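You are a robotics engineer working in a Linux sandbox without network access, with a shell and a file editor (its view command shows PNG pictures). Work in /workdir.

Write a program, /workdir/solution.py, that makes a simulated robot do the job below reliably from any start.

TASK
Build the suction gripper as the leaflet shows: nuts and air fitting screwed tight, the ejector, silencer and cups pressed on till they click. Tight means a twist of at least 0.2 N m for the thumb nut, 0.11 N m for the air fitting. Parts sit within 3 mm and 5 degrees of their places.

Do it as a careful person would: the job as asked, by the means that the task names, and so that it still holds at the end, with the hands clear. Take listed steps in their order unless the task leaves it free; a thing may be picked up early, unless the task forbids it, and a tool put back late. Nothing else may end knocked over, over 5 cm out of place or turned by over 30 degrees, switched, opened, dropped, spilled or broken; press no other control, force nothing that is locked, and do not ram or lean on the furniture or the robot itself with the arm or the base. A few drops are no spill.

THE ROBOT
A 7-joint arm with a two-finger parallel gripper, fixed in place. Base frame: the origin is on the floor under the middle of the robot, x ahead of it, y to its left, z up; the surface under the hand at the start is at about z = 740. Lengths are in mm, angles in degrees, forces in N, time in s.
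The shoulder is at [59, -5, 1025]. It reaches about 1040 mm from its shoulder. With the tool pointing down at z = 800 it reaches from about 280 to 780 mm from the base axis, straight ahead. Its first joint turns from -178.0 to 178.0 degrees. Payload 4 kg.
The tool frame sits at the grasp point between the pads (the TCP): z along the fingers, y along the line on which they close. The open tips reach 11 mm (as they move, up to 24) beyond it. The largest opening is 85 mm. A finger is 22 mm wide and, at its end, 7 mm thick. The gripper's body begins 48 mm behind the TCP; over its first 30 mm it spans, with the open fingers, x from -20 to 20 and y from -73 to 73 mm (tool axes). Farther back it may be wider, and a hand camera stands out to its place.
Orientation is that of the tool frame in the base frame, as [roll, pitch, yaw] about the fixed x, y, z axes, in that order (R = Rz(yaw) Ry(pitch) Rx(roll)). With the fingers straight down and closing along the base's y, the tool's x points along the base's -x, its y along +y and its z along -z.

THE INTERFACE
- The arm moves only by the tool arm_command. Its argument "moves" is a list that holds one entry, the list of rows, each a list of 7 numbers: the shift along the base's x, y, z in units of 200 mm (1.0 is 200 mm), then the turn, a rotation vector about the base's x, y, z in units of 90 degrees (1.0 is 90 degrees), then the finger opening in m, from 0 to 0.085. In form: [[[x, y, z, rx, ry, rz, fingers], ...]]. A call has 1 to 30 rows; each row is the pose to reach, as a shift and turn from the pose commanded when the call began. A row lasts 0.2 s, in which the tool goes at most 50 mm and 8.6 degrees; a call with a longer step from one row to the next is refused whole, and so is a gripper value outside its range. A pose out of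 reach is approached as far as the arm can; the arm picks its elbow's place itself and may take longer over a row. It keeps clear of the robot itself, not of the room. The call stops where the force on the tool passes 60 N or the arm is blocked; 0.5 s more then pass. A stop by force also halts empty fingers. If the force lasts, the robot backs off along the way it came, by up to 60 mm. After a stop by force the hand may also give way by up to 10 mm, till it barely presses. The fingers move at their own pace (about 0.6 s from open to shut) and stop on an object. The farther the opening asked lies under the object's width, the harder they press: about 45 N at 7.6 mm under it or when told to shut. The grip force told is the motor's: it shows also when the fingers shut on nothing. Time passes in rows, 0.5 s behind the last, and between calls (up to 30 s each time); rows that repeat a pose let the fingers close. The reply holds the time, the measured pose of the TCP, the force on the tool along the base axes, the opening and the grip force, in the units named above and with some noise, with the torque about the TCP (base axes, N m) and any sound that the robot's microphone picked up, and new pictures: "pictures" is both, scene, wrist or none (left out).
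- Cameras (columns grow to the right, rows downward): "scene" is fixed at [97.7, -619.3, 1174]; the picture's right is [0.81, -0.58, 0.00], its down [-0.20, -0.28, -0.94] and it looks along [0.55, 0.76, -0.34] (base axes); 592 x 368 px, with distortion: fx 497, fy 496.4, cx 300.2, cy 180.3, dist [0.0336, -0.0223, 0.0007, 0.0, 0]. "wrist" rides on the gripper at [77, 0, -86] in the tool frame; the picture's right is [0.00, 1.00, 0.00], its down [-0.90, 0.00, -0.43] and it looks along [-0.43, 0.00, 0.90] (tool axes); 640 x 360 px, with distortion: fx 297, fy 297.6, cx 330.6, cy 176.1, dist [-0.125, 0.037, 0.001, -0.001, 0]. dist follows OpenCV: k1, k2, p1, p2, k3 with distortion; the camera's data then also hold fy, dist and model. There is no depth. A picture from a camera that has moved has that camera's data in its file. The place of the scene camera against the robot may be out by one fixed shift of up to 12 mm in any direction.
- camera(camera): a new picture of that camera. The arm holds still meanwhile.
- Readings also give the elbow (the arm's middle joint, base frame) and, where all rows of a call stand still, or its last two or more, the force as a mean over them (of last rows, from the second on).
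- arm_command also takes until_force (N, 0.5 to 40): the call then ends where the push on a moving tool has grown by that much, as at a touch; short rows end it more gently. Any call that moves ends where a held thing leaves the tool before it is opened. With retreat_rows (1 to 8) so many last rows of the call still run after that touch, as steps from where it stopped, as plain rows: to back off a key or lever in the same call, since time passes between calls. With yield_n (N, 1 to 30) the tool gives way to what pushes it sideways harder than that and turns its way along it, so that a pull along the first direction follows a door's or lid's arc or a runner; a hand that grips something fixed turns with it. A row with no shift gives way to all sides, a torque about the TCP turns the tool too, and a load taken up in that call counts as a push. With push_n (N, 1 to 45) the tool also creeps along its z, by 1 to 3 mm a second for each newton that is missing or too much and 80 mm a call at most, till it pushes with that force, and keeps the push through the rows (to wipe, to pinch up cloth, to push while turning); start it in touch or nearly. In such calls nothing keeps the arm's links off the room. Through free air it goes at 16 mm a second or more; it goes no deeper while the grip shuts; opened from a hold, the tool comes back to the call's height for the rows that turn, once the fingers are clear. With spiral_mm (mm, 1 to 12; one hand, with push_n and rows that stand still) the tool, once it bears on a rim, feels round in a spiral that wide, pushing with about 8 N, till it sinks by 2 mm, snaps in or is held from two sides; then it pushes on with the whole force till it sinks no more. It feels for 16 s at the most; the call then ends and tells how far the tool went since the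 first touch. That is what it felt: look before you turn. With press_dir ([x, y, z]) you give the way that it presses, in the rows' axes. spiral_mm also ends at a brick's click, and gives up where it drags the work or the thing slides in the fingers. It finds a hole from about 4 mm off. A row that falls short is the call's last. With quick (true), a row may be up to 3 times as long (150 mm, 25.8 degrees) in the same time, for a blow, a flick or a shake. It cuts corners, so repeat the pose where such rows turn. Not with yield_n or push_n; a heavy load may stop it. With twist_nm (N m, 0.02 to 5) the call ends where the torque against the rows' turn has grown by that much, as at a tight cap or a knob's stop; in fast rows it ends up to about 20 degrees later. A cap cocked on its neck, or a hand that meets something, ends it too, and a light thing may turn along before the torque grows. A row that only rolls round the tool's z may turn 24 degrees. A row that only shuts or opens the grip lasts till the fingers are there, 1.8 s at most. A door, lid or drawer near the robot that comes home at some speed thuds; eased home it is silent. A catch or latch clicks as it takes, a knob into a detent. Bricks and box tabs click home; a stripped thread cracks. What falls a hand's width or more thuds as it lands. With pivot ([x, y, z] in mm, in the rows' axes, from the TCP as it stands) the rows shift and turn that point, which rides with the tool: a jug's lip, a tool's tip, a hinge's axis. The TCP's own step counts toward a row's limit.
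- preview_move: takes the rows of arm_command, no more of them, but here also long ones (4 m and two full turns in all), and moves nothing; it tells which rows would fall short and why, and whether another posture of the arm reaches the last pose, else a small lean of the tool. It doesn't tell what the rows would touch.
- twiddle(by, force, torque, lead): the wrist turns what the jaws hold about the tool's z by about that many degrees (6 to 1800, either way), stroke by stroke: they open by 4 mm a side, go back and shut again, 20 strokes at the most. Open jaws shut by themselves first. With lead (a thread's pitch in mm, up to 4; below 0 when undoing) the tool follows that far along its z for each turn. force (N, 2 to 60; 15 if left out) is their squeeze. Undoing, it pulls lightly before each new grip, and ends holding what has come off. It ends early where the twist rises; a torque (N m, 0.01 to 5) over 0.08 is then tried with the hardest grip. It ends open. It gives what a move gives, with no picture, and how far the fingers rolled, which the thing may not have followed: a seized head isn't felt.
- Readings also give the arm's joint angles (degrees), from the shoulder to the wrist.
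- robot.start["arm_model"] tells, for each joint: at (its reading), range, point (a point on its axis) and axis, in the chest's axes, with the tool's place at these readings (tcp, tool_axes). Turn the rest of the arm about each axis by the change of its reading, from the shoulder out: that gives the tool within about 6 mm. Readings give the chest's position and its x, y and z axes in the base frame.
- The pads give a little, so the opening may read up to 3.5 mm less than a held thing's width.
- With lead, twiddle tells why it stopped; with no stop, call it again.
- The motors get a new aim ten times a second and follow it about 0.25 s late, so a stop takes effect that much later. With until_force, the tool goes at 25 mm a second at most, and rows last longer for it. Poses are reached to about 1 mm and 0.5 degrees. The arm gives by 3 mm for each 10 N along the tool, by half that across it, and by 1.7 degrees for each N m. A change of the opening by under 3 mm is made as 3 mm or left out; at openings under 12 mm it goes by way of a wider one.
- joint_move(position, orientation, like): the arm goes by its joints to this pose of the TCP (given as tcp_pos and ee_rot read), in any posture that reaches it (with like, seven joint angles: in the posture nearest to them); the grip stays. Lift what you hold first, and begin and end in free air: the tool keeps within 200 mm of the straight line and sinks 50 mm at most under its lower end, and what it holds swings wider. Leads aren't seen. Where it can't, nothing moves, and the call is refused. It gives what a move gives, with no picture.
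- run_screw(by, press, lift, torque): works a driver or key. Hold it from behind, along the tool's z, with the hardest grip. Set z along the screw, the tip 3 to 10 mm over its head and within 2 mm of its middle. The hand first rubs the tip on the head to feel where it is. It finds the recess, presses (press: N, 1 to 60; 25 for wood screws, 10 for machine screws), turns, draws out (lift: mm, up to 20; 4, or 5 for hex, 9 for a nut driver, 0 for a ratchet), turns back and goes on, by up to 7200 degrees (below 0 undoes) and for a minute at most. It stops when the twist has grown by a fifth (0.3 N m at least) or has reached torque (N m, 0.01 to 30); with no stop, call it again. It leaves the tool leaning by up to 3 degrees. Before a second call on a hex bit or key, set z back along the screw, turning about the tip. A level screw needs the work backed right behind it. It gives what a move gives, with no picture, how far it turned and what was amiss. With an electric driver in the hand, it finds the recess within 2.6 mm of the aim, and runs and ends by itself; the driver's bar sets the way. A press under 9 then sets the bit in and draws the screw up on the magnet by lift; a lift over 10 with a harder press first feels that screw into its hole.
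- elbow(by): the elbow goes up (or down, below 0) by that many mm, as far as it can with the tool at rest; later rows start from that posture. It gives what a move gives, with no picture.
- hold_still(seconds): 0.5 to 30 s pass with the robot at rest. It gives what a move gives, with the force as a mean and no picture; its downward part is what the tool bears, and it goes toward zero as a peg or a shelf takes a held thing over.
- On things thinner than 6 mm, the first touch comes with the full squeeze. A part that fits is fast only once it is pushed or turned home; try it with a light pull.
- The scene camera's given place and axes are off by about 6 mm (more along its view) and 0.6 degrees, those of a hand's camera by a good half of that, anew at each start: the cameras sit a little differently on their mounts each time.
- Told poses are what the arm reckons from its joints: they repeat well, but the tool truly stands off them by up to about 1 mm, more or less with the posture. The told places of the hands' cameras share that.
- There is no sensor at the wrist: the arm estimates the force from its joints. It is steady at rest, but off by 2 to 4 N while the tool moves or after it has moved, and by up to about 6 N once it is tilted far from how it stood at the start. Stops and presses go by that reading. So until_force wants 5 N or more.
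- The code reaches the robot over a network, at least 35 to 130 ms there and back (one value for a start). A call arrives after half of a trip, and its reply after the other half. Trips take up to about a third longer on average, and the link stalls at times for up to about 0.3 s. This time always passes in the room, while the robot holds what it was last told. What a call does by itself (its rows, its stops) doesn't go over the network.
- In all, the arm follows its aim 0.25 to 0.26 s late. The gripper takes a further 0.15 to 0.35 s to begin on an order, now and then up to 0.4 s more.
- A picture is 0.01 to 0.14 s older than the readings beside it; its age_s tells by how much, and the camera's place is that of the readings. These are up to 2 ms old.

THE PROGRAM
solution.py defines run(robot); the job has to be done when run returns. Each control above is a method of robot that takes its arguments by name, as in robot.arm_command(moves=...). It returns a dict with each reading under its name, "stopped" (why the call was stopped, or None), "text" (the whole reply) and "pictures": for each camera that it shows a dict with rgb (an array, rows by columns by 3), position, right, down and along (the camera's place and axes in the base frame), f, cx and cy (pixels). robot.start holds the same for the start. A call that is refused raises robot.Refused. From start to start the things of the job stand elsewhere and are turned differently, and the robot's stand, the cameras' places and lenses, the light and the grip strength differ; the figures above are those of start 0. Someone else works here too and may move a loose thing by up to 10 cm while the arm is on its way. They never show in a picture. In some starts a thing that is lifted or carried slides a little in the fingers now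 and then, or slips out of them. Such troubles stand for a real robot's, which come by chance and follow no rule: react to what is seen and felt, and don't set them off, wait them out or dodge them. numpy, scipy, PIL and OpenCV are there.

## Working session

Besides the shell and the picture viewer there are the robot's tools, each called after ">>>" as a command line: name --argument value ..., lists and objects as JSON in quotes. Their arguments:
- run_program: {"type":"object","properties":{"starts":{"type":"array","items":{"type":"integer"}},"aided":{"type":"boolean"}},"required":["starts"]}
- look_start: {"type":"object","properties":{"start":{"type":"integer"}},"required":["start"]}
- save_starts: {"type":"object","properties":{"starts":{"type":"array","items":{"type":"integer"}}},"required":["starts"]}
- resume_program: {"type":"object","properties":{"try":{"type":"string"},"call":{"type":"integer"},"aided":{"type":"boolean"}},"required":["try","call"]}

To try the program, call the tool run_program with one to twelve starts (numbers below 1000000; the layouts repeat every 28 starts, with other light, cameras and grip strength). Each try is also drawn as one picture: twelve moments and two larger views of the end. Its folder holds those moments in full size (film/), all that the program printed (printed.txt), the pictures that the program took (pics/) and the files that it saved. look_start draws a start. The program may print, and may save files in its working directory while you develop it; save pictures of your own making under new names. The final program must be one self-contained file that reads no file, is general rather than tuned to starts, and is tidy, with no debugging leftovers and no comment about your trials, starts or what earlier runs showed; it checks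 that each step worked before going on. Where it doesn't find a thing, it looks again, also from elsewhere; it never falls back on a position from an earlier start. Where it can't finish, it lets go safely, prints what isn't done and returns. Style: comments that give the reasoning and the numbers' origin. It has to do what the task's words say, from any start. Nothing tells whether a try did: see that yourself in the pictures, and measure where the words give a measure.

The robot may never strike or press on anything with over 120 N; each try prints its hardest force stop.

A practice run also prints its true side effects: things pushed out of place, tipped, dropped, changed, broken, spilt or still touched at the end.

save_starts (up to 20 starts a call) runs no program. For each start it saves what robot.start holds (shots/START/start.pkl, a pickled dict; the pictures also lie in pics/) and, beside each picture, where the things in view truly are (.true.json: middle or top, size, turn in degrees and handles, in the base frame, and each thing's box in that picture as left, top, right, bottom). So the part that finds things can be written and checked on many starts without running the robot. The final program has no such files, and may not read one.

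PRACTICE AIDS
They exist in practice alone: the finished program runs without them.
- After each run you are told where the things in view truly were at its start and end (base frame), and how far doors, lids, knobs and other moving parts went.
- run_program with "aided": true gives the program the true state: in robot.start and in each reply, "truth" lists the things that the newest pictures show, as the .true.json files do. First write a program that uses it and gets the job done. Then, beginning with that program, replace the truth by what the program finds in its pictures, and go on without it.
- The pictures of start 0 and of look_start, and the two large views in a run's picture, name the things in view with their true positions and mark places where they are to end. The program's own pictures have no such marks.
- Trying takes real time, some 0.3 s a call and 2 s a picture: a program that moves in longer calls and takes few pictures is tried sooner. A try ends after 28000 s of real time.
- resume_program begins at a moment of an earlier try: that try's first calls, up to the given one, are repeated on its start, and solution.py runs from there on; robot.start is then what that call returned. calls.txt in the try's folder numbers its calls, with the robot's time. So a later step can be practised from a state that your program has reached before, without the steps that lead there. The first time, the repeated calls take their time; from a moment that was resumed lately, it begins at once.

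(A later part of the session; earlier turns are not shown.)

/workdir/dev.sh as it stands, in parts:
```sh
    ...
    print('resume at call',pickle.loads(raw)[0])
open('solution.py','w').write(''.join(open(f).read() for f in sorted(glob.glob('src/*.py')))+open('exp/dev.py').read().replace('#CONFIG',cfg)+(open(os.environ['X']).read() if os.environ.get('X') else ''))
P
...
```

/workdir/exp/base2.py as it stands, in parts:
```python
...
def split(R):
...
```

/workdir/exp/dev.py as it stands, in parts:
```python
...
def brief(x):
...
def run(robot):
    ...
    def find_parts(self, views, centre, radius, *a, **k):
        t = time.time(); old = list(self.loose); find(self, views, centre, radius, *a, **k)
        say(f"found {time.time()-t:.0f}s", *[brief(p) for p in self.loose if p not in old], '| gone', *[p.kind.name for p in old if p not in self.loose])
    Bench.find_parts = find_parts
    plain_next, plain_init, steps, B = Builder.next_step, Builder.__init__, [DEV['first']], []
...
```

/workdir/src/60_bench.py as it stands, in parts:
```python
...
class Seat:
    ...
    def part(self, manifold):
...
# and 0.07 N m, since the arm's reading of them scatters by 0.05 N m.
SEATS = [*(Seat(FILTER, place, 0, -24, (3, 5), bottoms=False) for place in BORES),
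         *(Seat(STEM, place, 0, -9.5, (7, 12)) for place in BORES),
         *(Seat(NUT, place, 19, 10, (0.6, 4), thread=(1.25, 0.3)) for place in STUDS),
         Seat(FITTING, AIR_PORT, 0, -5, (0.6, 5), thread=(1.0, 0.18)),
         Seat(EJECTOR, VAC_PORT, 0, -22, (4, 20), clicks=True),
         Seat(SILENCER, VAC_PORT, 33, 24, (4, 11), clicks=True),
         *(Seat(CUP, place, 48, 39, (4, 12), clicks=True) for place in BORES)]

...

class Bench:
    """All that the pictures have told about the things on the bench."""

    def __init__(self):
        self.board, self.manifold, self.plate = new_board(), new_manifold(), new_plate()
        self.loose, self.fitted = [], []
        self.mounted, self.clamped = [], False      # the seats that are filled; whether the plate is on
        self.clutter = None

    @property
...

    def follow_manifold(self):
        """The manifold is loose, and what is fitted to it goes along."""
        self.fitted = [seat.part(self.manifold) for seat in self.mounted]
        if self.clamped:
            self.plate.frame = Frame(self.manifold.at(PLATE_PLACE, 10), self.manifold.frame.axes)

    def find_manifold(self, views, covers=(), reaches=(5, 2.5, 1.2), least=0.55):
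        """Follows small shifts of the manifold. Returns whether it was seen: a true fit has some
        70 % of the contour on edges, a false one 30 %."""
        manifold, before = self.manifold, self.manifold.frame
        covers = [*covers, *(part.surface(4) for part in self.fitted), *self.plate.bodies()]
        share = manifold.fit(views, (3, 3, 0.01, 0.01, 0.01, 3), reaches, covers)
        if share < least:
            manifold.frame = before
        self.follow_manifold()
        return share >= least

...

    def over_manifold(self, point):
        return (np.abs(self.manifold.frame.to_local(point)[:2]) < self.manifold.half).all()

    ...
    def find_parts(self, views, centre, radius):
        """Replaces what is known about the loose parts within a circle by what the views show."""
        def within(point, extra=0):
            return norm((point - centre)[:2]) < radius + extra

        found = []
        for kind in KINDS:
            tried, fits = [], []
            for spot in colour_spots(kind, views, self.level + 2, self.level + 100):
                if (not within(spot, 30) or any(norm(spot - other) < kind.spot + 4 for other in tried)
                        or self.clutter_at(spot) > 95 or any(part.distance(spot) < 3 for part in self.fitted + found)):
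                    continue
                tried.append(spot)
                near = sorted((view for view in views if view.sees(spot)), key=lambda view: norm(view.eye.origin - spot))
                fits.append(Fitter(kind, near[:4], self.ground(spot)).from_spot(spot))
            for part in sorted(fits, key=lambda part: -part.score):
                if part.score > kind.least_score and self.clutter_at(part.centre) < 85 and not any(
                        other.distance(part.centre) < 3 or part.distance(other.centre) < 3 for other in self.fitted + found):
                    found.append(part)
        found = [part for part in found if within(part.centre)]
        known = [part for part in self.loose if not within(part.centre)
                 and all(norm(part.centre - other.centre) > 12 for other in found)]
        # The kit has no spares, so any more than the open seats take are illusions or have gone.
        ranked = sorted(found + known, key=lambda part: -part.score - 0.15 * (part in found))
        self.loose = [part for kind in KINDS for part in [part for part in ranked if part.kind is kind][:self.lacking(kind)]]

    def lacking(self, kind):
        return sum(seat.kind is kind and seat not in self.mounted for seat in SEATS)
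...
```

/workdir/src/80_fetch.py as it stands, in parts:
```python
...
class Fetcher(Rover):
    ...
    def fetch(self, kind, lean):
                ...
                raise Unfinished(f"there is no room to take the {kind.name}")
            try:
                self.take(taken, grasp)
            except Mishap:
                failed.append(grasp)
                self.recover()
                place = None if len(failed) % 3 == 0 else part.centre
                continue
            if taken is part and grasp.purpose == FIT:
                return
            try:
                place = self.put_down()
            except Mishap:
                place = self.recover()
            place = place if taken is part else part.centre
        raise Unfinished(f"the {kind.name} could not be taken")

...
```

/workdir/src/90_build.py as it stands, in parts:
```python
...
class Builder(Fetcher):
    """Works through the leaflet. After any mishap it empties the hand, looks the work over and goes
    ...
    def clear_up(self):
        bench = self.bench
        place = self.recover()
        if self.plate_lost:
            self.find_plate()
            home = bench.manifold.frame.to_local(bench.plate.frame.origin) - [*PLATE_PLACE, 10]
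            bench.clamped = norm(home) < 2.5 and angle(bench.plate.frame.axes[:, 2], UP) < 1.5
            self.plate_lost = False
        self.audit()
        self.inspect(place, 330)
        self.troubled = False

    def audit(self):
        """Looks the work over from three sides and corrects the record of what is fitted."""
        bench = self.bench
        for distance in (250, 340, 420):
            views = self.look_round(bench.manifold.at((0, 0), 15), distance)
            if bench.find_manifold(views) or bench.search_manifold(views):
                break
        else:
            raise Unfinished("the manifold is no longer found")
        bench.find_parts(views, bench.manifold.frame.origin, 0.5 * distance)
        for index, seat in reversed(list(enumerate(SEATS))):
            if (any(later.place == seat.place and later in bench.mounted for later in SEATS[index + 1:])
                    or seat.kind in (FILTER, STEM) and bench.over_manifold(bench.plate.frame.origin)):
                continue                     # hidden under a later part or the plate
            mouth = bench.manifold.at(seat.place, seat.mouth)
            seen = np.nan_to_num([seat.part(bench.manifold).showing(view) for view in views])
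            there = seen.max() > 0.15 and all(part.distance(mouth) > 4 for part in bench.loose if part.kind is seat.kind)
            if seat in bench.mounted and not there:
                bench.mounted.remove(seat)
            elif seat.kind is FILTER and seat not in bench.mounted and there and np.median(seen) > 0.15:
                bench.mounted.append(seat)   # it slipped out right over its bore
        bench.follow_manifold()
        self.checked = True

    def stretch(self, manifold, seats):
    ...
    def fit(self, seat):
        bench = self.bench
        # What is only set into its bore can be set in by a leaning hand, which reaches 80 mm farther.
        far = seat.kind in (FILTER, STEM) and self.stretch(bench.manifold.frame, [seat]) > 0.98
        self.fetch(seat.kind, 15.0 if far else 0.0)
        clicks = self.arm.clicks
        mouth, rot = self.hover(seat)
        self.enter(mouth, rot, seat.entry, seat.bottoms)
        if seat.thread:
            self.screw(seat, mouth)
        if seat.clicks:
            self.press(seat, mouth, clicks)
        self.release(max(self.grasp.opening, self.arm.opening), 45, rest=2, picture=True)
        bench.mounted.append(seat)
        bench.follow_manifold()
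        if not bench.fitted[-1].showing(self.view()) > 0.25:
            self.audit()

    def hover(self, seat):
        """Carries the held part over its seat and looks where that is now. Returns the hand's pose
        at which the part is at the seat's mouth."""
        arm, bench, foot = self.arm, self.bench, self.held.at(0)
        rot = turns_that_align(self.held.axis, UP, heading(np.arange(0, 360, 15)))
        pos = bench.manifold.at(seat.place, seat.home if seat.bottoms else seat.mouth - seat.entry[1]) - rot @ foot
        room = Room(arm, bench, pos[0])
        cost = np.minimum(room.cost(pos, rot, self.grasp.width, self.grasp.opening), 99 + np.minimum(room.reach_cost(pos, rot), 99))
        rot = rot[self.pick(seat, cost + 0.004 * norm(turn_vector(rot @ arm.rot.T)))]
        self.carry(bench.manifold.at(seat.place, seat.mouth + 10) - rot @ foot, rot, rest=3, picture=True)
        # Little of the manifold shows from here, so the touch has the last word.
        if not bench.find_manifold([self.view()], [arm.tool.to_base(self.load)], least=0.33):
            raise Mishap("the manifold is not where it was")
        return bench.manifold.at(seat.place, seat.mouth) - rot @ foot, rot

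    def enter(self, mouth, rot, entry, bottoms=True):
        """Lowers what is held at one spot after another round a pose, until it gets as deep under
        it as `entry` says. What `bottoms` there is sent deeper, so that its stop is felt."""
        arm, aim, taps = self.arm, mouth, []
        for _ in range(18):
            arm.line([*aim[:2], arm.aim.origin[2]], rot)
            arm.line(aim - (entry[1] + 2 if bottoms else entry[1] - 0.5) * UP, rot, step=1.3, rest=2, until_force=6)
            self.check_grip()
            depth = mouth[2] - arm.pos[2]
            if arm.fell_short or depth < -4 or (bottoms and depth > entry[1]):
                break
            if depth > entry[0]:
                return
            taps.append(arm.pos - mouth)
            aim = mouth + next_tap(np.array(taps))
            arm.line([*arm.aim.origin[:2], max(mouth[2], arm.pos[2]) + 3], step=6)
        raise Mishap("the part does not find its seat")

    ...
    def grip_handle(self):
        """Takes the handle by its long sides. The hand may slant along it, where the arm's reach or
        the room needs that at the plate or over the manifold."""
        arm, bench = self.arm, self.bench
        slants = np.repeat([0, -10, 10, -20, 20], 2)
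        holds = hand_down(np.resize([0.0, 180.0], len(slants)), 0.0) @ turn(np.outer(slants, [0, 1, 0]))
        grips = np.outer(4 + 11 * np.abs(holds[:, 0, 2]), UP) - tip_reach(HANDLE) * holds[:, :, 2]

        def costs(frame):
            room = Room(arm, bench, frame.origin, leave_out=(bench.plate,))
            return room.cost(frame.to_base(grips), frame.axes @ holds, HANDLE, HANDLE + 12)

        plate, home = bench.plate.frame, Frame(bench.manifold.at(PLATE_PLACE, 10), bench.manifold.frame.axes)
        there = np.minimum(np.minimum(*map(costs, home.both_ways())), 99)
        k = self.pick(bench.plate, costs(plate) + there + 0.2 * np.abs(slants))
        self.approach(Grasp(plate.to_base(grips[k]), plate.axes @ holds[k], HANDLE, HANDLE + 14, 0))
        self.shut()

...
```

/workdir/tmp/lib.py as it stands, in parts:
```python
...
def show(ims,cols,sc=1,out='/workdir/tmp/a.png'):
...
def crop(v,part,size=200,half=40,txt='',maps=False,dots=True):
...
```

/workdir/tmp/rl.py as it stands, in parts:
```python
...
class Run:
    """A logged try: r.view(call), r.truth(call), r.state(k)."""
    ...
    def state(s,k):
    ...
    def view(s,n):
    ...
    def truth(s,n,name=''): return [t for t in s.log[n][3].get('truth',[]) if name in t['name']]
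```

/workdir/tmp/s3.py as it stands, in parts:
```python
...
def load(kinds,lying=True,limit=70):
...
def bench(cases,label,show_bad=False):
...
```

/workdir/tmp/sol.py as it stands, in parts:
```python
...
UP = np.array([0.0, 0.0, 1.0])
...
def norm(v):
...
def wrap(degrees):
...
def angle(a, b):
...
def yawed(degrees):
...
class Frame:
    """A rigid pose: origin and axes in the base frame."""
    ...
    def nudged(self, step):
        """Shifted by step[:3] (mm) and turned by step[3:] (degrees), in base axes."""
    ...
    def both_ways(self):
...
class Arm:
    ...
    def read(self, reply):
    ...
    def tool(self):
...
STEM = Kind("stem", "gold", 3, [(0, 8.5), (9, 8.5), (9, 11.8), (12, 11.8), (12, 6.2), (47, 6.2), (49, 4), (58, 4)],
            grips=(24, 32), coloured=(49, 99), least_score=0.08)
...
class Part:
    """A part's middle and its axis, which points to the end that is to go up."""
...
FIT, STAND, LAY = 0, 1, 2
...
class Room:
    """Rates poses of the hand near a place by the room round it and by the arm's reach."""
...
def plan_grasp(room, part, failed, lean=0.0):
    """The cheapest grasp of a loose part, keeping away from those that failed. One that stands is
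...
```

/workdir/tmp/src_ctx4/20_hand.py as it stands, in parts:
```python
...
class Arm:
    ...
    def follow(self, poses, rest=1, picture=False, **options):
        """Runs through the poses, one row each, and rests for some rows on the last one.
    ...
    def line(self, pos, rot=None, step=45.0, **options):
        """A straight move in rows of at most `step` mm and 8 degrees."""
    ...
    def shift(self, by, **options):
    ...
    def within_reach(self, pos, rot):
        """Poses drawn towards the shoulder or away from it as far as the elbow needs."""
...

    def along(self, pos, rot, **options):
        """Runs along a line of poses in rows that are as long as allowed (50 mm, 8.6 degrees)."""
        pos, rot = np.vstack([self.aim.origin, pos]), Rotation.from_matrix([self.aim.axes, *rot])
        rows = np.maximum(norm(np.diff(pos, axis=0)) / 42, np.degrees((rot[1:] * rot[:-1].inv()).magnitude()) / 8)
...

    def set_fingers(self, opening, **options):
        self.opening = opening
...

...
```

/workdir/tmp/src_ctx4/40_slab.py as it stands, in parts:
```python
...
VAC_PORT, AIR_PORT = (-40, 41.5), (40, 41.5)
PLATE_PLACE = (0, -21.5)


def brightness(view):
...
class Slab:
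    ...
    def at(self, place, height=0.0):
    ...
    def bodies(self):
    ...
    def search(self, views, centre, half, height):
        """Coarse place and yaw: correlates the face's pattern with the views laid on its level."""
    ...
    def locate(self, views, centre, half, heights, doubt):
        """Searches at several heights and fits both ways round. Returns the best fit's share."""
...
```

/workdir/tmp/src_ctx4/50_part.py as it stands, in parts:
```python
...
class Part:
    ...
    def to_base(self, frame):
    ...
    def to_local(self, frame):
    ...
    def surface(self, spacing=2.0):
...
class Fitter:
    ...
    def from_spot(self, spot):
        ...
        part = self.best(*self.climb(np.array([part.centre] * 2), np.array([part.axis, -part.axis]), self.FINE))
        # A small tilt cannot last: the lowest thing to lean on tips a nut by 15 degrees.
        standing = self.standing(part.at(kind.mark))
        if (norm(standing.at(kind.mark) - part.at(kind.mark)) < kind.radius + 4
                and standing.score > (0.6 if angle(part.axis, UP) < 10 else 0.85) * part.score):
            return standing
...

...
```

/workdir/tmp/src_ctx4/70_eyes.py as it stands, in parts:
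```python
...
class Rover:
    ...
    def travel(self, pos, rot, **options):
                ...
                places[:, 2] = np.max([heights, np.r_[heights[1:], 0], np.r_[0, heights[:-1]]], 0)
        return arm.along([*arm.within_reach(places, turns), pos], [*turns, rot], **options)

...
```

```bash
cd /workdir; python3 - <<'E'
def sub(f,a,b):
    s=open(f).read(); assert s.count(a)==1,(f,a,s.count(a)); open(f,'w').write(s.replace(a,b))
E='src/60_bench.py'; B='src/90_build.py'
s=open(E).read()
a=s.index('    def find_manifold('); b=s.index('    def over_manifold(')
s=s[:a]+'''    def find_manifold(self, views, covers=(), least=0.55):
        """Follows small shifts of the manifold. Returns whether it was seen: a true fit has some
        70 % of the contour on edges, a false one 30 %."""
        manifold, before = self.manifold, self.manifold.frame
        covers = [*covers, *(part.surface(4) for part in self.fitted)]
        share, doubt, reaches = 0, 3, (5, 2.5, 1.2)
        if self.clamped:     # the plate hides much of the manifold, so it leads; it has 0.5 mm of play
            share = self.plate.fit(views, lying_flat(doubt), reaches, covers)
            manifold.frame, doubt, reaches = under_plate(self.plate.frame), 0.5, (1.5, 1.2)
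        share = max(share, manifold.fit(views, lying_flat(doubt), reaches, covers + self.plate.bodies()))
        if share < least:
            manifold.frame = before
        self.follow_manifold()
        return share >= least

    def search_manifold(self, views):
        """Finds the manifold after a larger move; under the plate, by that."""
        manifold, before = self.manifold, self.manifold.frame
        if self.clamped:
            self.plate.locate(views, before.origin, (260, 260), before.origin[2:] + 10, lying_flat(7))
            manifold.best_fit(map(under_plate, self.plate.frame.both_ways()), views, lying_flat(1), self.plate.bodies())
        else:
            manifold.locate(views, before.origin, (260, 260), before.origin[2:], lying_flat(7))
        self.follow_manifold()
        if self.find_manifold(views):
            return True
        manifold.frame = before
        self.follow_manifold()
        return False

'''+s[b:]
s=s.replace('''class Bench:
''','''def lying_flat(doubt):
    """The doubt about a slab that can only slide and turn on its base."""
    return doubt, doubt, 0.01, 0.01, 0.01, doubt


def under_plate(plate):
    """The manifold's frame from that of the plate on it."""
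    return Frame(plate.to_base(-np.array(PLATE_HOME)), plate.axes)


class Bench:
''')
s=s.replace("Frame(self.manifold.at(PLATE_PLACE, 10), self.manifold.frame.axes)","self.plate_home()")
s=s.replace('''    def follow_manifold(self):''','''    def plate_home(self):
        return Frame(self.manifold.frame.to_base(PLATE_HOME), self.manifold.frame.axes)

    def follow_manifold(self):''')
s=s.replace('''        """Replaces what is known about the loose parts within a circle by what the views show."""''','''        """Replaces what is known about the loose parts within a circle by what the views show.
        Returns all that they show there."""''')
s=s.replace('''[:self.lacking(kind)]]
''','''[:self.lacking(kind)]]
        return found
''')
open(E,'w').write(s)
S='src/40_slab.py'
sub(S,"PLATE_PLACE = (0, -21.5)\n","PLATE_PLACE = (0, -21.5)\nPLATE_HOME = (*PLATE_PLACE, 10)      # the middle of the plate's top face when it is on\n")
sub(S,'''        fits = []
        for height in heights:
            self.search(views, centre, half, height)
            for self.frame in self.frame.both_ways():
                fits.append((self.fit(views, doubt, (14, 10, 7, 5, 3, 2, 1.2)), self.frame))
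        share, self.frame = max(fits, key=lambda fit: fit[0])
        return share
''','''        frames = []
        for height in heights:
            self.search(views, centre, half, height)
            frames += self.frame.both_ways()
        return self.best_fit(frames, views, doubt)

    def best_fit(self, frames, views, doubt, covers=()):
        fits = []
        for self.frame in frames:
            fits.append((self.fit(views, doubt, (14, 10, 7, 5, 3, 2, 1.2), covers), self.frame))
        share, self.frame = max(fits, key=lambda fit: fit[0])
        return share
''')
sub(B,"home = bench.manifold.frame.to_local(bench.plate.frame.origin) - [*PLATE_PLACE, 10]\n            bench.clamped = norm(home) < 2.5 and","off = norm(bench.plate.frame.origin - bench.plate_home().origin)\n            bench.clamped = off < 2.5 and")
sub(B,"plate, home = bench.plate.frame, Frame(bench.manifold.at(PLATE_PLACE, 10), bench.manifold.frame.axes)","plate, home = bench.plate.frame, bench.plate_home()")
sub(B,'''        bench.find_parts(views, bench.manifold.frame.origin, 0.5 * distance)
''','''        record, found = list(bench.mounted), bench.find_parts(views, bench.manifold.frame.origin, 0.5 * distance)
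''')
sub(B,"for part in bench.loose if part.kind is seat.kind)","for part in found if part.kind is seat.kind)")
sub(B,'''        bench.follow_manifold()
        self.checked = True
''','''        if bench.mounted != record:
            bench.follow_manifold()
            bench.find_parts(views, bench.manifold.frame.origin, 0.5 * distance)
        self.checked = True
''')
sub(B,'''        # Little of the manifold shows from here, so the touch has the last word.
        if not bench.find_manifold([self.view()], [arm.tool.to_base(self.load)], least=0.33):''','''        # Little of the manifold shows from here, so the touch has the last word.
        if not bench.find_manifold([self.view()], [arm.tool.to_base(self.load)], least=0.4):''')
sub(B,"self.enter(mouth, rot, seat.entry, seat.bottoms)","# Push fits have little play, but a firmer touch lets their chamfers guide them.\n        self.enter(mouth, rot, seat.entry, 12 if seat.clicks else 6, seat.bottoms)")
sub(B,"def enter(self, mouth, rot, entry, bottoms=True):","def enter(self, mouth, rot, entry, force=6, bottoms=True):")
sub(B,"rot, step=1.3, rest=2, until_force=6)","rot, step=1.3, rest=2, until_force=force)")
sub(E,"(3, 5), bottoms","(3.6, 5), bottoms")
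sub(E,"-22, (4, 20)","-22, (5.5, 20)"); sub(E,"24, (4, 11)","24, (5.5, 11)"); sub(E,"39, (4, 12)","39, (5.5, 12)")
sub('src/50_part.py','''        # A small tilt cannot last: the lowest thing to lean on tips a nut by 15 degrees.
        standing = self.standing(part.at(kind.mark))
        if (norm(standing.at(kind.mark) - part.at(kind.mark)) < kind.radius + 4
                and standing.score > (0.6 if angle(part.axis, UP) < 10 else 0.85) * part.score):''','''        # A small tilt cannot last: the lowest thing to lean on tips a nut by 15 degrees.
        standing = self.standing(part.at(kind.mark))
        if (norm(standing.at(kind.mark) - part.at(kind.mark)) < kind.radius + 4
                and standing.score > np.interp(angle(part.axis, UP), [10, 13, 45], [0.6, 0.85, 1]) * part.score):''')
E
for x in "8 151" "35 160" "41 291"; do set -- $x; grep -B7 "#$2 " runs/015_start$1/log.txt | grep "> take" | cut -c1-150; sh tmp/lg.sh 015_start$1 $(($2-1)) $2 110; grep -A16 "#$2 " runs/015_start$1/log.txt | grep found | head -1| cut -c1-200; done
cd tmp; cat > t5.py <<'E'
from rl import *
import re
# replay audits: what is found over the manifold, what changes
for d in sorted(glob.glob('/workdir/runs/01[45]_*')):
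    r=Run(d.split('/')[-1]); L=open(d+'/log.txt').read().split('\n'); cnt=0; out=[]
    for i,l in enumerate(L):
        m=re.search(r'=== STEP (\d+) (\w+)',l)
        if m: step=int(m[1]); what=m[2]
        if l.strip()=='> audit' and cnt<3 and what in('clear_up','audit'):
            cnt+=1; ns=[int(k.split()[0][1:]) for k in L[i+1:i+9] if 'PIC' in k][:3]
            r.state(max(k for k in r.ks if k<=step)); B=Builder.__new__(Builder); B.bench=b=r.bench; V=[r.view(n) for n in ns]; B.look_round=lambda *a:V
            rec=list(b.mounted); f0=b.manifold.frame
            if cnt%2: b.manifold.frame=f0.nudged(np.array([40,-60,0,0,0,25.])); b.follow_manifold()
            try: B.audit()
            except Unfinished as e: out.append(f'#{ns[0]} {e}'); continue
            out.append(f"#{ns[0]} n{len(rec)} d{norm(b.manifold.frame.origin-f0.origin):.1f} {[brief(s) for s in SEATS if (s in rec)!=(s in b.mounted)] or ''} {[brief(p) for p in b.loose if b.over_manifold(p.centre)] or ''}")
            if d.endswith('40') and cnt==1:
                for p in b.loose:
                    if b.over_manifold(p.centre): print(brief(plan_grasp(Room(r.arm,b,p.centre,leave_out=(p,)),p,[])))
    print(d[-11:],*out,flush=True)
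E
python3 t5.py
```

```text
 > take <stem [532.5 378.9 761.4] ax[-43 -90  -4] s0.33> <G1 [529.8 373.  779. ] lean33 yaw-115 w12/25 c13.7 d0.0>
 #150 t381.0 5 {uf: 9} [529.9 373. 784.9] F [-1.5 -1.3 0.6] w25.5 g0.2 
 #151 t382.5 5 {uf: 8} [528.4 374.8 781.4] F [-1.7 -1.4 4.8] w25.5 g1.0 
  found 1s <stem [526.3 380.2 758.6] ax[-55 -82 -16] s0.35> | gone stem
 > take <stem [742.8 265.7 778.9] ax[  0   0 100] s0.59> <G1 [740.2 256.2 788.4] lean20 yaw-105 w12/25 c12.2 d0.0>
 #159 t411.7 5 {uf: 9} [740.3 257. 795.4] F [1.5 2.5 3.3] w25.2 g0.2 
 #160 t413.5 6 {uf: 8} [742.5 257.3 793.8] F [1.9 3. 7.6] w25.2 g1.0 
  found 1s <stem [758.7 228.6 758.5] ax[ 30 -94 -16] s0.32> | gone stem
 > take <silencer [ 661.  -209.5  762.2] ax[-34  94   2] s0.28> <G1 [ 658.  -201.4  778. ] lean29 yaw110 w23/36 c15.5 d0.0>
 #290 t1169.4 5 {uf: 9} [658.3 -202.6 786.2] F [1.9 -0.5 3.1] w35.5 g0.2 
 #291 t1171.4 7 {uf: 8} [659.7 -203.3 781. ] F [2.7 -3. 6.4] w36.0 g0.8 
  found 2s <cup [ 604.  -197.3  764.4] ax[  0   0 100] s0.41> | gone cup silencer
/014_start1 #405 n17 d1.8  
014_start11 #181 n7 d0.1   #418 n12 d0.9   #570 n17 d0.7  
014_start15 #253 n9 d0.9   #508 n17 d0.3  
014_start16 #92 n4 d0.4   #115 n4 d0.1   #421 n15 d0.3  
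/014_start3 #184 n9 d0.9   #386 n15 d0.2   #446 n17 d2.5  
/014_start5 #384 n17 d0.2  
/014_start8
/014_start9 #204 n8 d0.2   #217 n8 d0.3   #236 n8 d0.2  
015_start16 #412 n17 d0.5  
015_start28 #382 n17 d0.2  
015_start30 #385 n17 d0.4  
015_start32 #112 n5 d0.5   #459 n17 d2.0  
015_start34 #497 n16 d0.5   #521 n17 d0.3  
015_start35 #432 n12 d0.4   #542 n17 d0.7  
015_start38 #49 n1 d0.2   #387 n17 d0.5  
<G0 [507.5  161.2  817.84] lean0 yaw-45 w16/29 c0.0 d0.0>
015_start40 #169 n6 d0.2 ['filter (-32, -47.5)'] ['<filter [507.5  161.2  794.58] ax[  0   0 100] s0.34>'] #192 n6 d0.1 ['filter (-32, -47.5)'] ['<filter [507.33 161.35 794.59] ax[  0   0 100] s0.33>'] #215 n6 d0.1 ['filter (-32, -47.5)'] ['<filter [507.39 161.5  794.58] ax[  0   0 100] s0.36>']
015_start41 #406 n17 d0.9  
015_start42 #310 n9 d1.2   #519 n17 d0.7  
/015_start8 #462 n15 d0.3   #545 n17 d3.4  
/015_start9 #362 n11 d0.8   #567 n16 d0.4   #590 n17 d0.2  
```

```bash
cd /workdir; python3 - <<'E'
def sub(f,a,b):
    s=open(f).read(); assert s.count(a)==1,(f,a,s.count(a)); open(f,'w').write(s.replace(a,b))
sub('src/80_fetch.py','''            if taken is part and grasp.purpose == FIT:
                return
''','''            # What lay on the manifold may have sunk into a bore, so it is seen anew on the board.
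            if taken is part and grasp.purpose == FIT and not bench.over_manifold(part.centre):
                return
''')
E
cd tmp; cat > t6.py <<'E'
from rl import *
ims=[]
for name,n,c in (('015_start8',151,[532,379,761]),('015_start35',160,[743,266,779]),('015_start41',291,[661,-209,762])):
    r=Run(name); ns=sorted(r.F); a=[k for k in ns if k<n][-2]; b=[k for k in ns if k>n][1]
    for k in (a,b):
        print(name,k,[(t['name'],t['centre']) for t in r.truth(k) if norm(np.array(t['centre'])-c)<110]); ims.append(crop(r.view(k),Part(STEM,c,UP),200,70,dots=False))
show(ims,6)
E
python3 t6.py
```

```text
015_start8 147 [('cup stem', [530.0, 381.0, 762.0]), ('thumb nut', [593.0, 292.0, 757.0]), ('silencer', [546.0, 275.0, 762.0])]
015_start8 155 [('cup stem', [527.0, 381.0, 759.0]), ('thumb nut', [593.0, 292.0, 757.0]), ('silencer', [546.0, 275.0, 762.0])]
015_start35 156 [('cup stem', [743.0, 266.0, 779.0]), ('thumb nut', [649.0, 305.0, 754.0])]
015_start35 164 [('cup stem', [756.0, 229.0, 759.0]), ('thumb nut', [649.0, 305.0, 754.0])]
015_start41 287 [('silencer', [661.0, -210.0, 762.0]), ('suction cup', [604.0, -198.0, 765.0])]
015_start41 295 [('silencer', [665.0, -173.0, 761.0]), ('suction cup', [604.0, -198.0, 765.0])]
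```

View /workdir/tmp/a.png

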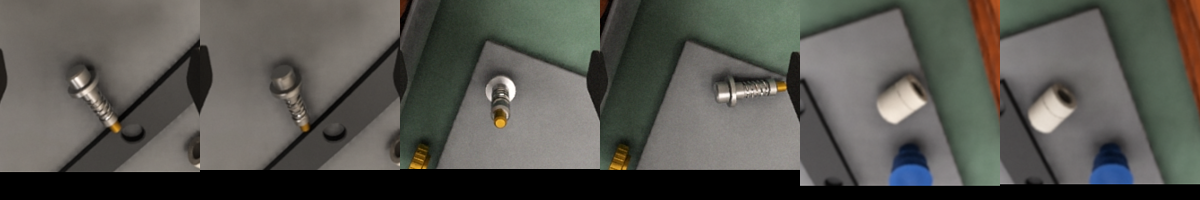

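```bash
cd /workdir; python3 - <<'E'
def sub(f,a,b):
    s=open(f).read(); assert s.count(a)==1,(f,a,s.count(a)); open(f,'w').write(s.replace(a,b))
H='src/20_hand.py'
s=open(H).read()
a=s.index('    def along('); b=s.index('    def set_fingers(')
s=s[:a]+'''    def along(self, lines, **options):
        """Runs along lines of poses in rows that are as long as allowed (50 mm, 8.6 degrees).
        Where one line meets the next it rests for a row, so as not to cut the corner."""
        poses = [(self.aim.origin, self.aim.axes)]
        for pos, rot in lines:
            pos, rot = np.vstack([poses[-1][0], pos]), Rotation.from_matrix([poses[-1][1], *rot])
            rows = np.maximum(norm(np.diff(pos, axis=0)) / 42, np.degrees((rot[1:] * rot[:-1].inv()).magnitude()) / 8)
            time = np.concatenate([[0], np.cumsum(rows + 1e-6)])
            if time[-1] > 0.01:
                ticks = np.linspace(0, time[-1], int(time[-1]) + 2)
                places = np.column_stack([np.interp(ticks, time, p) for p in pos.T])
                poses += zip(places, Slerp(time, rot)(ticks).as_matrix())
        return self.follow(poses[2:] or poses, **options)

'''+s[b:]
open(H,'w').write(s)
sub('src/70_eyes.py',"return arm.along([*arm.within_reach(places, turns), pos], [*turns, rot], **options)",
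"""places = arm.within_reach(places, turns)
        return arm.along([(places[:1], turns[:1]), (places, turns), ([pos], [rot])], **options)""")
E
grep -n "\.along(" src/*.py; cat > exp/x4.py <<'E'

# measures the twist that a tightened part bears: regrip, turn on with a twist stop, read the torque
_screw = Builder.screw
def screw(self, seat, mouth):
    _screw(self, seat, mouth)
    arm = self.arm
    arm.set_fingers(0); arm.shift(0, rest=6)
    base = arm.reply['torque'][2]; yaw0 = arm.reply['ee_rot'][2]; out = []
    # undo direction first would loosen it: only go on, in steps of a quarter degree
    for k in range(10):
        arm.line(arm.aim.origin, yawed(-0.25) @ arm.aim.axes, rest=6)
        out.append((round(wrap(arm.reply['ee_rot'][2] - yaw0), 1), round(arm.reply['torque'][2] - base, 2)))
        if abs(np.mean([o[1] for o in out[-2:]])) > 0.3: break
    builtins.print('twist', seat.kind.name, out)
    arm.set_fingers(self.grasp.opening)
Builder.screw = screw
E
grep "=== STEP" runs/015_start9/log.txt | sed 's/.*STEP//' | tr '\n' ';' | cut -c1-700; grep -h -A3 "twidd" runs/015_start9/log.txt | grep twidd | head -5 | cut -c1-330; python3 - <<'E'
import pickle
for n,c,a,r,p in pickle.load(open('runs/015_start9/log.pkl','rb')):
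    if c=='twiddle' and r['stopped']: print(r['text'][-700:]); break
E
```

```text
src/70_eyes.py:54:        return arm.along([(places[:1], turns[:1]), (places, turns), ([pos], [rot])], **options)
 0 take_stock; 1 fit filter (-32, 4.5); 2 fit filter (32, 4.5); 3 fit filter (-32, -47.5); 4 fit filter (32, -47.5); 5 fit stem (-32, 4.5); 6 fit stem (32, 4.5); 7 fit stem (-32, -47.5); 8 fit stem (32, -47.5); 9 fit_plate; 10 fit thumb nut (-78, -21.5); 11 fit thumb nut (78, -21.5); 12 fit air fitting (40, 41.5); 13 fit ejector (-40, 41.5); 14 clear_up; 15 fit ejector (-40, 41.5); 16 fit silencer (-40, 41.5); 17 fit cup (-32, 4.5); 18 fit cup (32, 4.5); 19 fit cup (-32, -47.5); 20 fit cup (32, -47.5); 21 clear_up; 22 fit cup (32, -47.5); 23 audit;
 #217 t589.4 twidd  {'by': 750, 'torque': 0.3, 'lead': 1.25} [581.9 208.5 832.7] F [1.  1.  1.2] w41.9 g0.1 Tz0.09 yaw-90.6  {'fingers rolled': 750.0, 'strokes': 6} 
 #219 t650.5 twidd  {'by': 750, 'torque': 0.3, 'lead': 1.25} [582.1 208.9 830. ] F [0.1 0.8 2.6] w41.9 g0.0 Tz0.05 yaw-120.4  {'fingers rolled': 750.0, 'strokes': 5} 
 #221 t719.0 twidd  {'by': 750, 'torque': 0.3, 'lead': 1.25} [581.2 208.8 828.9] F [0.9 1.1 0.3] w42.2 g0.0 Tz-0.05 yaw-34.1  {'fingers rolled': 669.0, 'strokes': 6} the twist at the wrist rose to the torque asked for
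 #234 t804.7 twidd  {'by': 750, 'torque': 0.3, 'lead': 1.25} [582.6  52.7 832.3] F [1.3 1.1 1.4] w41.9 g0.0 Tz-0.17 yaw-30.3  {'fingers rolled': 750.0, 'strokes': 6} 
 #236 t865.6 twidd  {'by': 750, 'torque': 0.3, 'lead': 1.25} [581.8  53.2 830.3] F [1.3 2.4 0.6] w41.9 g0.0 Tz-0.02 yaw-60.4  {'fingers rolled': 750.0, 'strokes': 6} 
time_s: 719.0
tcp_pos: [581.2, 208.8, 828.9]
ee_rot: [-179.0, -0.3, -34.1]
wrist_force: [0.8, 0.8, 0.0]
mean force: [0.9, 1.06, 0.34]
torque: [-0.13, 0.21, -0.05]
grip_width: 42.2
grasp_force: 0.0
joint angles: [26.3, 45.4, 8.6, 80.1, -8.0, 54.1, -49.8]
elbow: [332.0, 127.9, 1319.2]
chest position: [0.1, 0.1, 1024.8]
chest axes: [[1.0, 0.0, 0.0], [0.0, 1.0, 0.0], [0.0, 0.0, 1.0]]
fingers rolled: 669.0
strokes: 6
stopped: the twist at the wrist rose to the torque asked for
```

```bash
cd /workdir; X=exp/x4.py ./dev.sh 11 99 015_start9
```

```text
resume at call 222
```

>>> resume_program --try "015_start9" --call 222 --aided true

```text
start 9: the program ran to its end; ended at 1518 s after 212 calls; force stops 0; side effects: none; picture: runs/016_start9/film.png
truly, at the start (base frame, mm): gripper manifold middle [604.0, 130.0, 778.0], turned -90.0 degrees; bronze filter middle [652.0, 450.0, 747.0], turned -82.0 degrees; cup stem middle [716.0, 197.0, 779.0], turned -121.0 degrees; bronze filter middle [698.0, 426.0, 757.0], turned -21.0 degrees; cup stem middle [517.0, 494.0, 749.0], turned 36.0 degrees; bronze filter middle [645.0, 343.0, 757.0], turned 176.0 degrees; cup stem middle [599.0, 465.0, 766.0], turned 3.0 degrees; bronze filter middle [434.0, 392.0, 757.0], turned 72.0 degrees; cup stem middle [710.0, 299.0, 779.0], turned -66.0 degrees; clamp plate middle [399.0, 106.0, 767.0], turned -88.0 degrees; thumb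 nut middle [512.0, 122.0, 757.0], turned -75.0 degrees; thumb nut middle [516.0, 367.0, 757.0], turned -105.0 degrees; air fitting middle [413.0, -80.0, 761.0], turned -152.0 degrees; ejector cartridge middle [691.0, -144.0, 761.0], turned -34.0 degrees; silencer middle [470.0, -131.0, 762.0], turned -29.0 degrees; suction cup middle [641.0, -136.0, 765.0], turned 26.0 degrees
truly, at the end (base frame, mm): gripper manifold middle [604.0, 131.0, 778.0], turned -91.0 degrees; cup stem middle [610.0, 163.0, 807.0], turned -123.0 degrees; cup stem middle [557.0, 100.0, 807.0], turned -32.0 degrees; cup stem middle [558.0, 164.0, 807.0], turned 52.0 degrees; clamp plate middle [583.0, 131.0, 804.0], turned -91.0 degrees; thumb nut middle [582.0, 53.0, 805.0], turned -99.0 degrees; thumb nut middle [585.0, 209.0, 805.0], turned -126.0 degrees; air fitting middle [646.0, 90.0, 796.0], turned 166.0 degrees; ejector cartridge middle [647.0, 170.0, 794.0], turned 153.0 degrees; silencer middle [647.0, 170.0, 827.0], turned -159.0 degrees; suction cup middle [558.0, 164.0, 842.0], turned 116.0 degrees; suction cup middle [557.0, 100.0, 842.0], turned -139.0 degrees; suction cup middle [608.0, 99.0, 842.0], turned -31.0 degrees; suction cup middle [610.0, 163.0, 842.0], turned -173.0 degrees; suction gripper kit board middle [558.0, 130.0, 749.0], turned -90.0 degrees; suction gripper leaflet middle [874.0, 54.0, 873.0], turned -89.0 degrees
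twist thumb nut [(-0.3, 0.13), (-0.4, 0.06), (-0.7, 0.1), (-0.7, 0.02), (-1.0, 0.12), (-1.3, 0.1), (-1.6, 0.15), (-1.8, 0.09), (-2.1, 0.04), (-2.3, 0.01)]
twist air fitting [(0.0, -0.02), (0.0, -0.02), (-0.2, 0.14), (-0.4, 0.15), (-0.7, 0.17), (-0.9, 0.16), (-1.1, 0.17), (-1.3, 0.18), (-1.6, 0.19), (-1.7, 0.22)]
CRASH TypeError("'NoneType' object is not iterable")
seats 17 real 974
```

```bash
cd /workdir; python3 - <<'E'
s=open('exp/dev.py').read()
s=s.replace("old = list(self.loose); find(self","old = list(self.loose); got = find(self").replace("if p not in self.loose])\n","if p not in self.loose]); return got\n")
open('exp/dev.py','w').write(s)
E
python3 tmp/st.py '016_*' | grep "depth\|snap"; cat > exp/x4.py <<'E'

# measures the twist that a tightened part bears: regrip, turn on, read the torque and the true turn
_screw = Builder.screw
def screw(self, seat, mouth):
    arm = self.arm
    def true():
        arm.shift(0, rest=0, picture=True)
        return [(t['turn'] if 'turn' in t else t.get('turn_deg', t.get('yaw'))) for t in arm.reply['truth'] if (seat.kind.name in t['name'] and norm(np.array(t['centre'][:2]) - arm.pos[:2]) < 9) or 'manifold' in t['name']]
    _screw(self, seat, mouth)
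    builtins.print('after', true(), arm.reply['ee_rot'][2])
    arm.shift(0, rest=10); base = arm.reply['torque'][2]
    arm.set_fingers(0); arm.shift(0, rest=6); builtins.print('shut', true(), arm.width, base, arm.reply['torque'][2])
    yaw0 = arm.reply['ee_rot'][2]; out = []
    for k in range(24):
        arm.line(arm.aim.origin, yawed(-1.5) @ arm.aim.axes, rest=4)
        out.append((round(wrap(arm.reply['ee_rot'][2] - yaw0), 1), round(arm.reply['torque'][2] - base, 2), *(true() if k % 3 == 2 else ()), *([arm.reply['heard']] if 'heard' in arm.reply else [])))
        if abs(np.mean([o[1] for o in out[-2:]])) > 1.0: break
    builtins.print('twist', seat.kind.name, out)
    arm.set_fingers(self.grasp.opening); builtins.print(true())
Builder.screw = screw
E
python3 - <<'E'
import pickle
for n,c,a,r,p in pickle.load(open('/workdir/runs/016_start9/log.pkl','rb')):
    if r.get('truth'): print(r['truth'][0]); break
E
X=exp/x4.py ./dev.sh 11 11 015_start9
```

```text
depth air fitting: 2.2
depth cup: 7.8 8.0 7.0 8.3
depth ejector: 14.8
depth silencer: 7.3
depth thumb nut: 1.5
snap cup: 22 18 18 18
snap ejector: 26
snap silencer: 22
{'name': 'gripper manifold', 'centre': [604.0, 131.0, 778.0], 'size': [190.0, 126.0, 57.0], 'yaw': -90.0, 'tilt': 0, 'foot_top_z': [750.0, 807.0]}
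resume at call 222
```

>>> resume_program --try "015_start9" --call 222 --aided true

```text
start 9: the program ran to its end; ended at 1205 s after 124 calls; force stops 0; side effects: none; picture: runs/017_start9/film.png
truly, at the start (base frame, mm): gripper manifold middle [604.0, 130.0, 778.0], turned -90.0 degrees; bronze filter middle [652.0, 450.0, 747.0], turned -82.0 degrees; cup stem middle [716.0, 197.0, 779.0], turned -121.0 degrees; bronze filter middle [698.0, 426.0, 757.0], turned -21.0 degrees; cup stem middle [517.0, 494.0, 749.0], turned 36.0 degrees; bronze filter middle [645.0, 343.0, 757.0], turned 176.0 degrees; cup stem middle [599.0, 465.0, 766.0], turned 3.0 degrees; bronze filter middle [434.0, 392.0, 757.0], turned 72.0 degrees; cup stem middle [710.0, 299.0, 779.0], turned -66.0 degrees; clamp plate middle [399.0, 106.0, 767.0], turned -88.0 degrees; thumb nut middle [512.0, 122.0, 757.0], turned -75.0 degrees; thumb nut middle [516.0, 367.0, 757.0], turned -105.0 degrees; air fitting middle [413.0, -80.0, 761.0], turned -152.0 degrees; ejector cartridge middle [691.0, -144.0, 761.0], turned -34.0 degrees; silencer middle [470.0, -131.0, 762.0], turned -29.0 degrees; suction cup middle [641.0, -136.0, 765.0], turned 26.0 degrees
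truly, at the end (base frame, mm): gripper manifold middle [603.0, 130.0, 778.0], turned -92.0 degrees; cup stem middle [609.0, 162.0, 807.0], turned -124.0 degrees; cup stem middle [555.0, 100.0, 807.0], turned -33.0 degrees; cup stem middle [558.0, 164.0, 807.0], turned 51.0 degrees; cup stem middle [607.0, 98.0, 807.0], turned -69.0 degrees; clamp plate middle [582.0, 130.0, 804.0], turned -92.0 degrees; thumb nut middle [580.0, 53.0, 805.0], turned -103.0 degrees; thumb nut middle [585.0, 209.0, 805.0], turned -127.0 degrees; air fitting middle [644.0, 89.0, 796.0], turned 151.0 degrees; ejector cartridge middle [691.0, -144.0, 761.0], turned -34.0 degrees; silencer middle [469.0, -134.0, 762.0], turned -29.0 degrees; suction cup middle [641.0, -136.0, 765.0], turned 26.0 degrees; suction cup middle [736.0, -145.0, 755.0], turned 100.0 degrees; suction cup middle [507.0, -22.0, 765.0], turned -47.0 degrees; suction cup middle [521.0, -156.0, 765.0], turned 67.0 degrees; suction gripper kit board middle [558.0, 130.0, 749.0], turned -90.0 degrees
after [-90.0, -97.0] -36.8
shut [-90.0, -97.0] 26.9 0.04 -0.03
twist thumb nut [(-1.2, 0.18), (-2.3, 0.1), (-4.0, 0.27, -90.0, -98.0), (-5.2, 0.18), (-6.9, 0.33), (-8.5, 0.16, -90.0, -100.0), (-9.9, 0.19), (-11.6, 0.32), (-12.8, 0.12, -90.0, -101.0), (-14.4, 0.28), (-16.1, 0.17), (-17.4, 0.18, -91.0, -102.0), (-19.0, 0.14), (-20.7, 0.02), (-22.1, 0.14, -91.0, -102.0), (-23.5, -0.01), (-25.2, 0.02), (-26.7, -0.09, -91.0, -102.0), (-28.5, 0.12), (-29.8, 0.02), (-31.6, -0.05, -91.0, -102.0), (-32.6, 0.01), (-34.2, 0.18), (-35.6, 0.2, -91.0, -102.0)]
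[-91.0, -102.0]
after [-91.0, 155.0] 16.7
shut [-91.0, 155.0] 22.1 -0.02 -0.03
twist air fitting [(-1.3, 0.07), (-3.1, 0.1), (-4.5, 0.08, -91.0, 154.0), (-5.8, 0.11), (-7.4, 0.21), (-8.7, 0.37, -91.0, 152.0), (-10.4, 0.39), (-11.7, 0.41), (-13.0, 0.44, -91.0, 152.0), (-14.4, 0.41), (-16.1, 0.49), (-17.7, 0.32, -92.0, 151.0), (-19.1, 0.36), (-20.7, 0.34), (-22.4, 0.29, -92.0, 151.0), (-23.8, 0.15), (-25.5, 0.18), (-26.7, 0.34, -92.0, 151.0), (-28.6, 0.27), (-29.8, 0.37), (-31.1, 0.47, -92.0, 151.0), (-32.6, 0.35), (-34.2, 0.43), (-35.7, 0.41, -92.0, 151.0)]
[-92.0, 151.0]
The suction gripper is built.
seats 11 real 843
```

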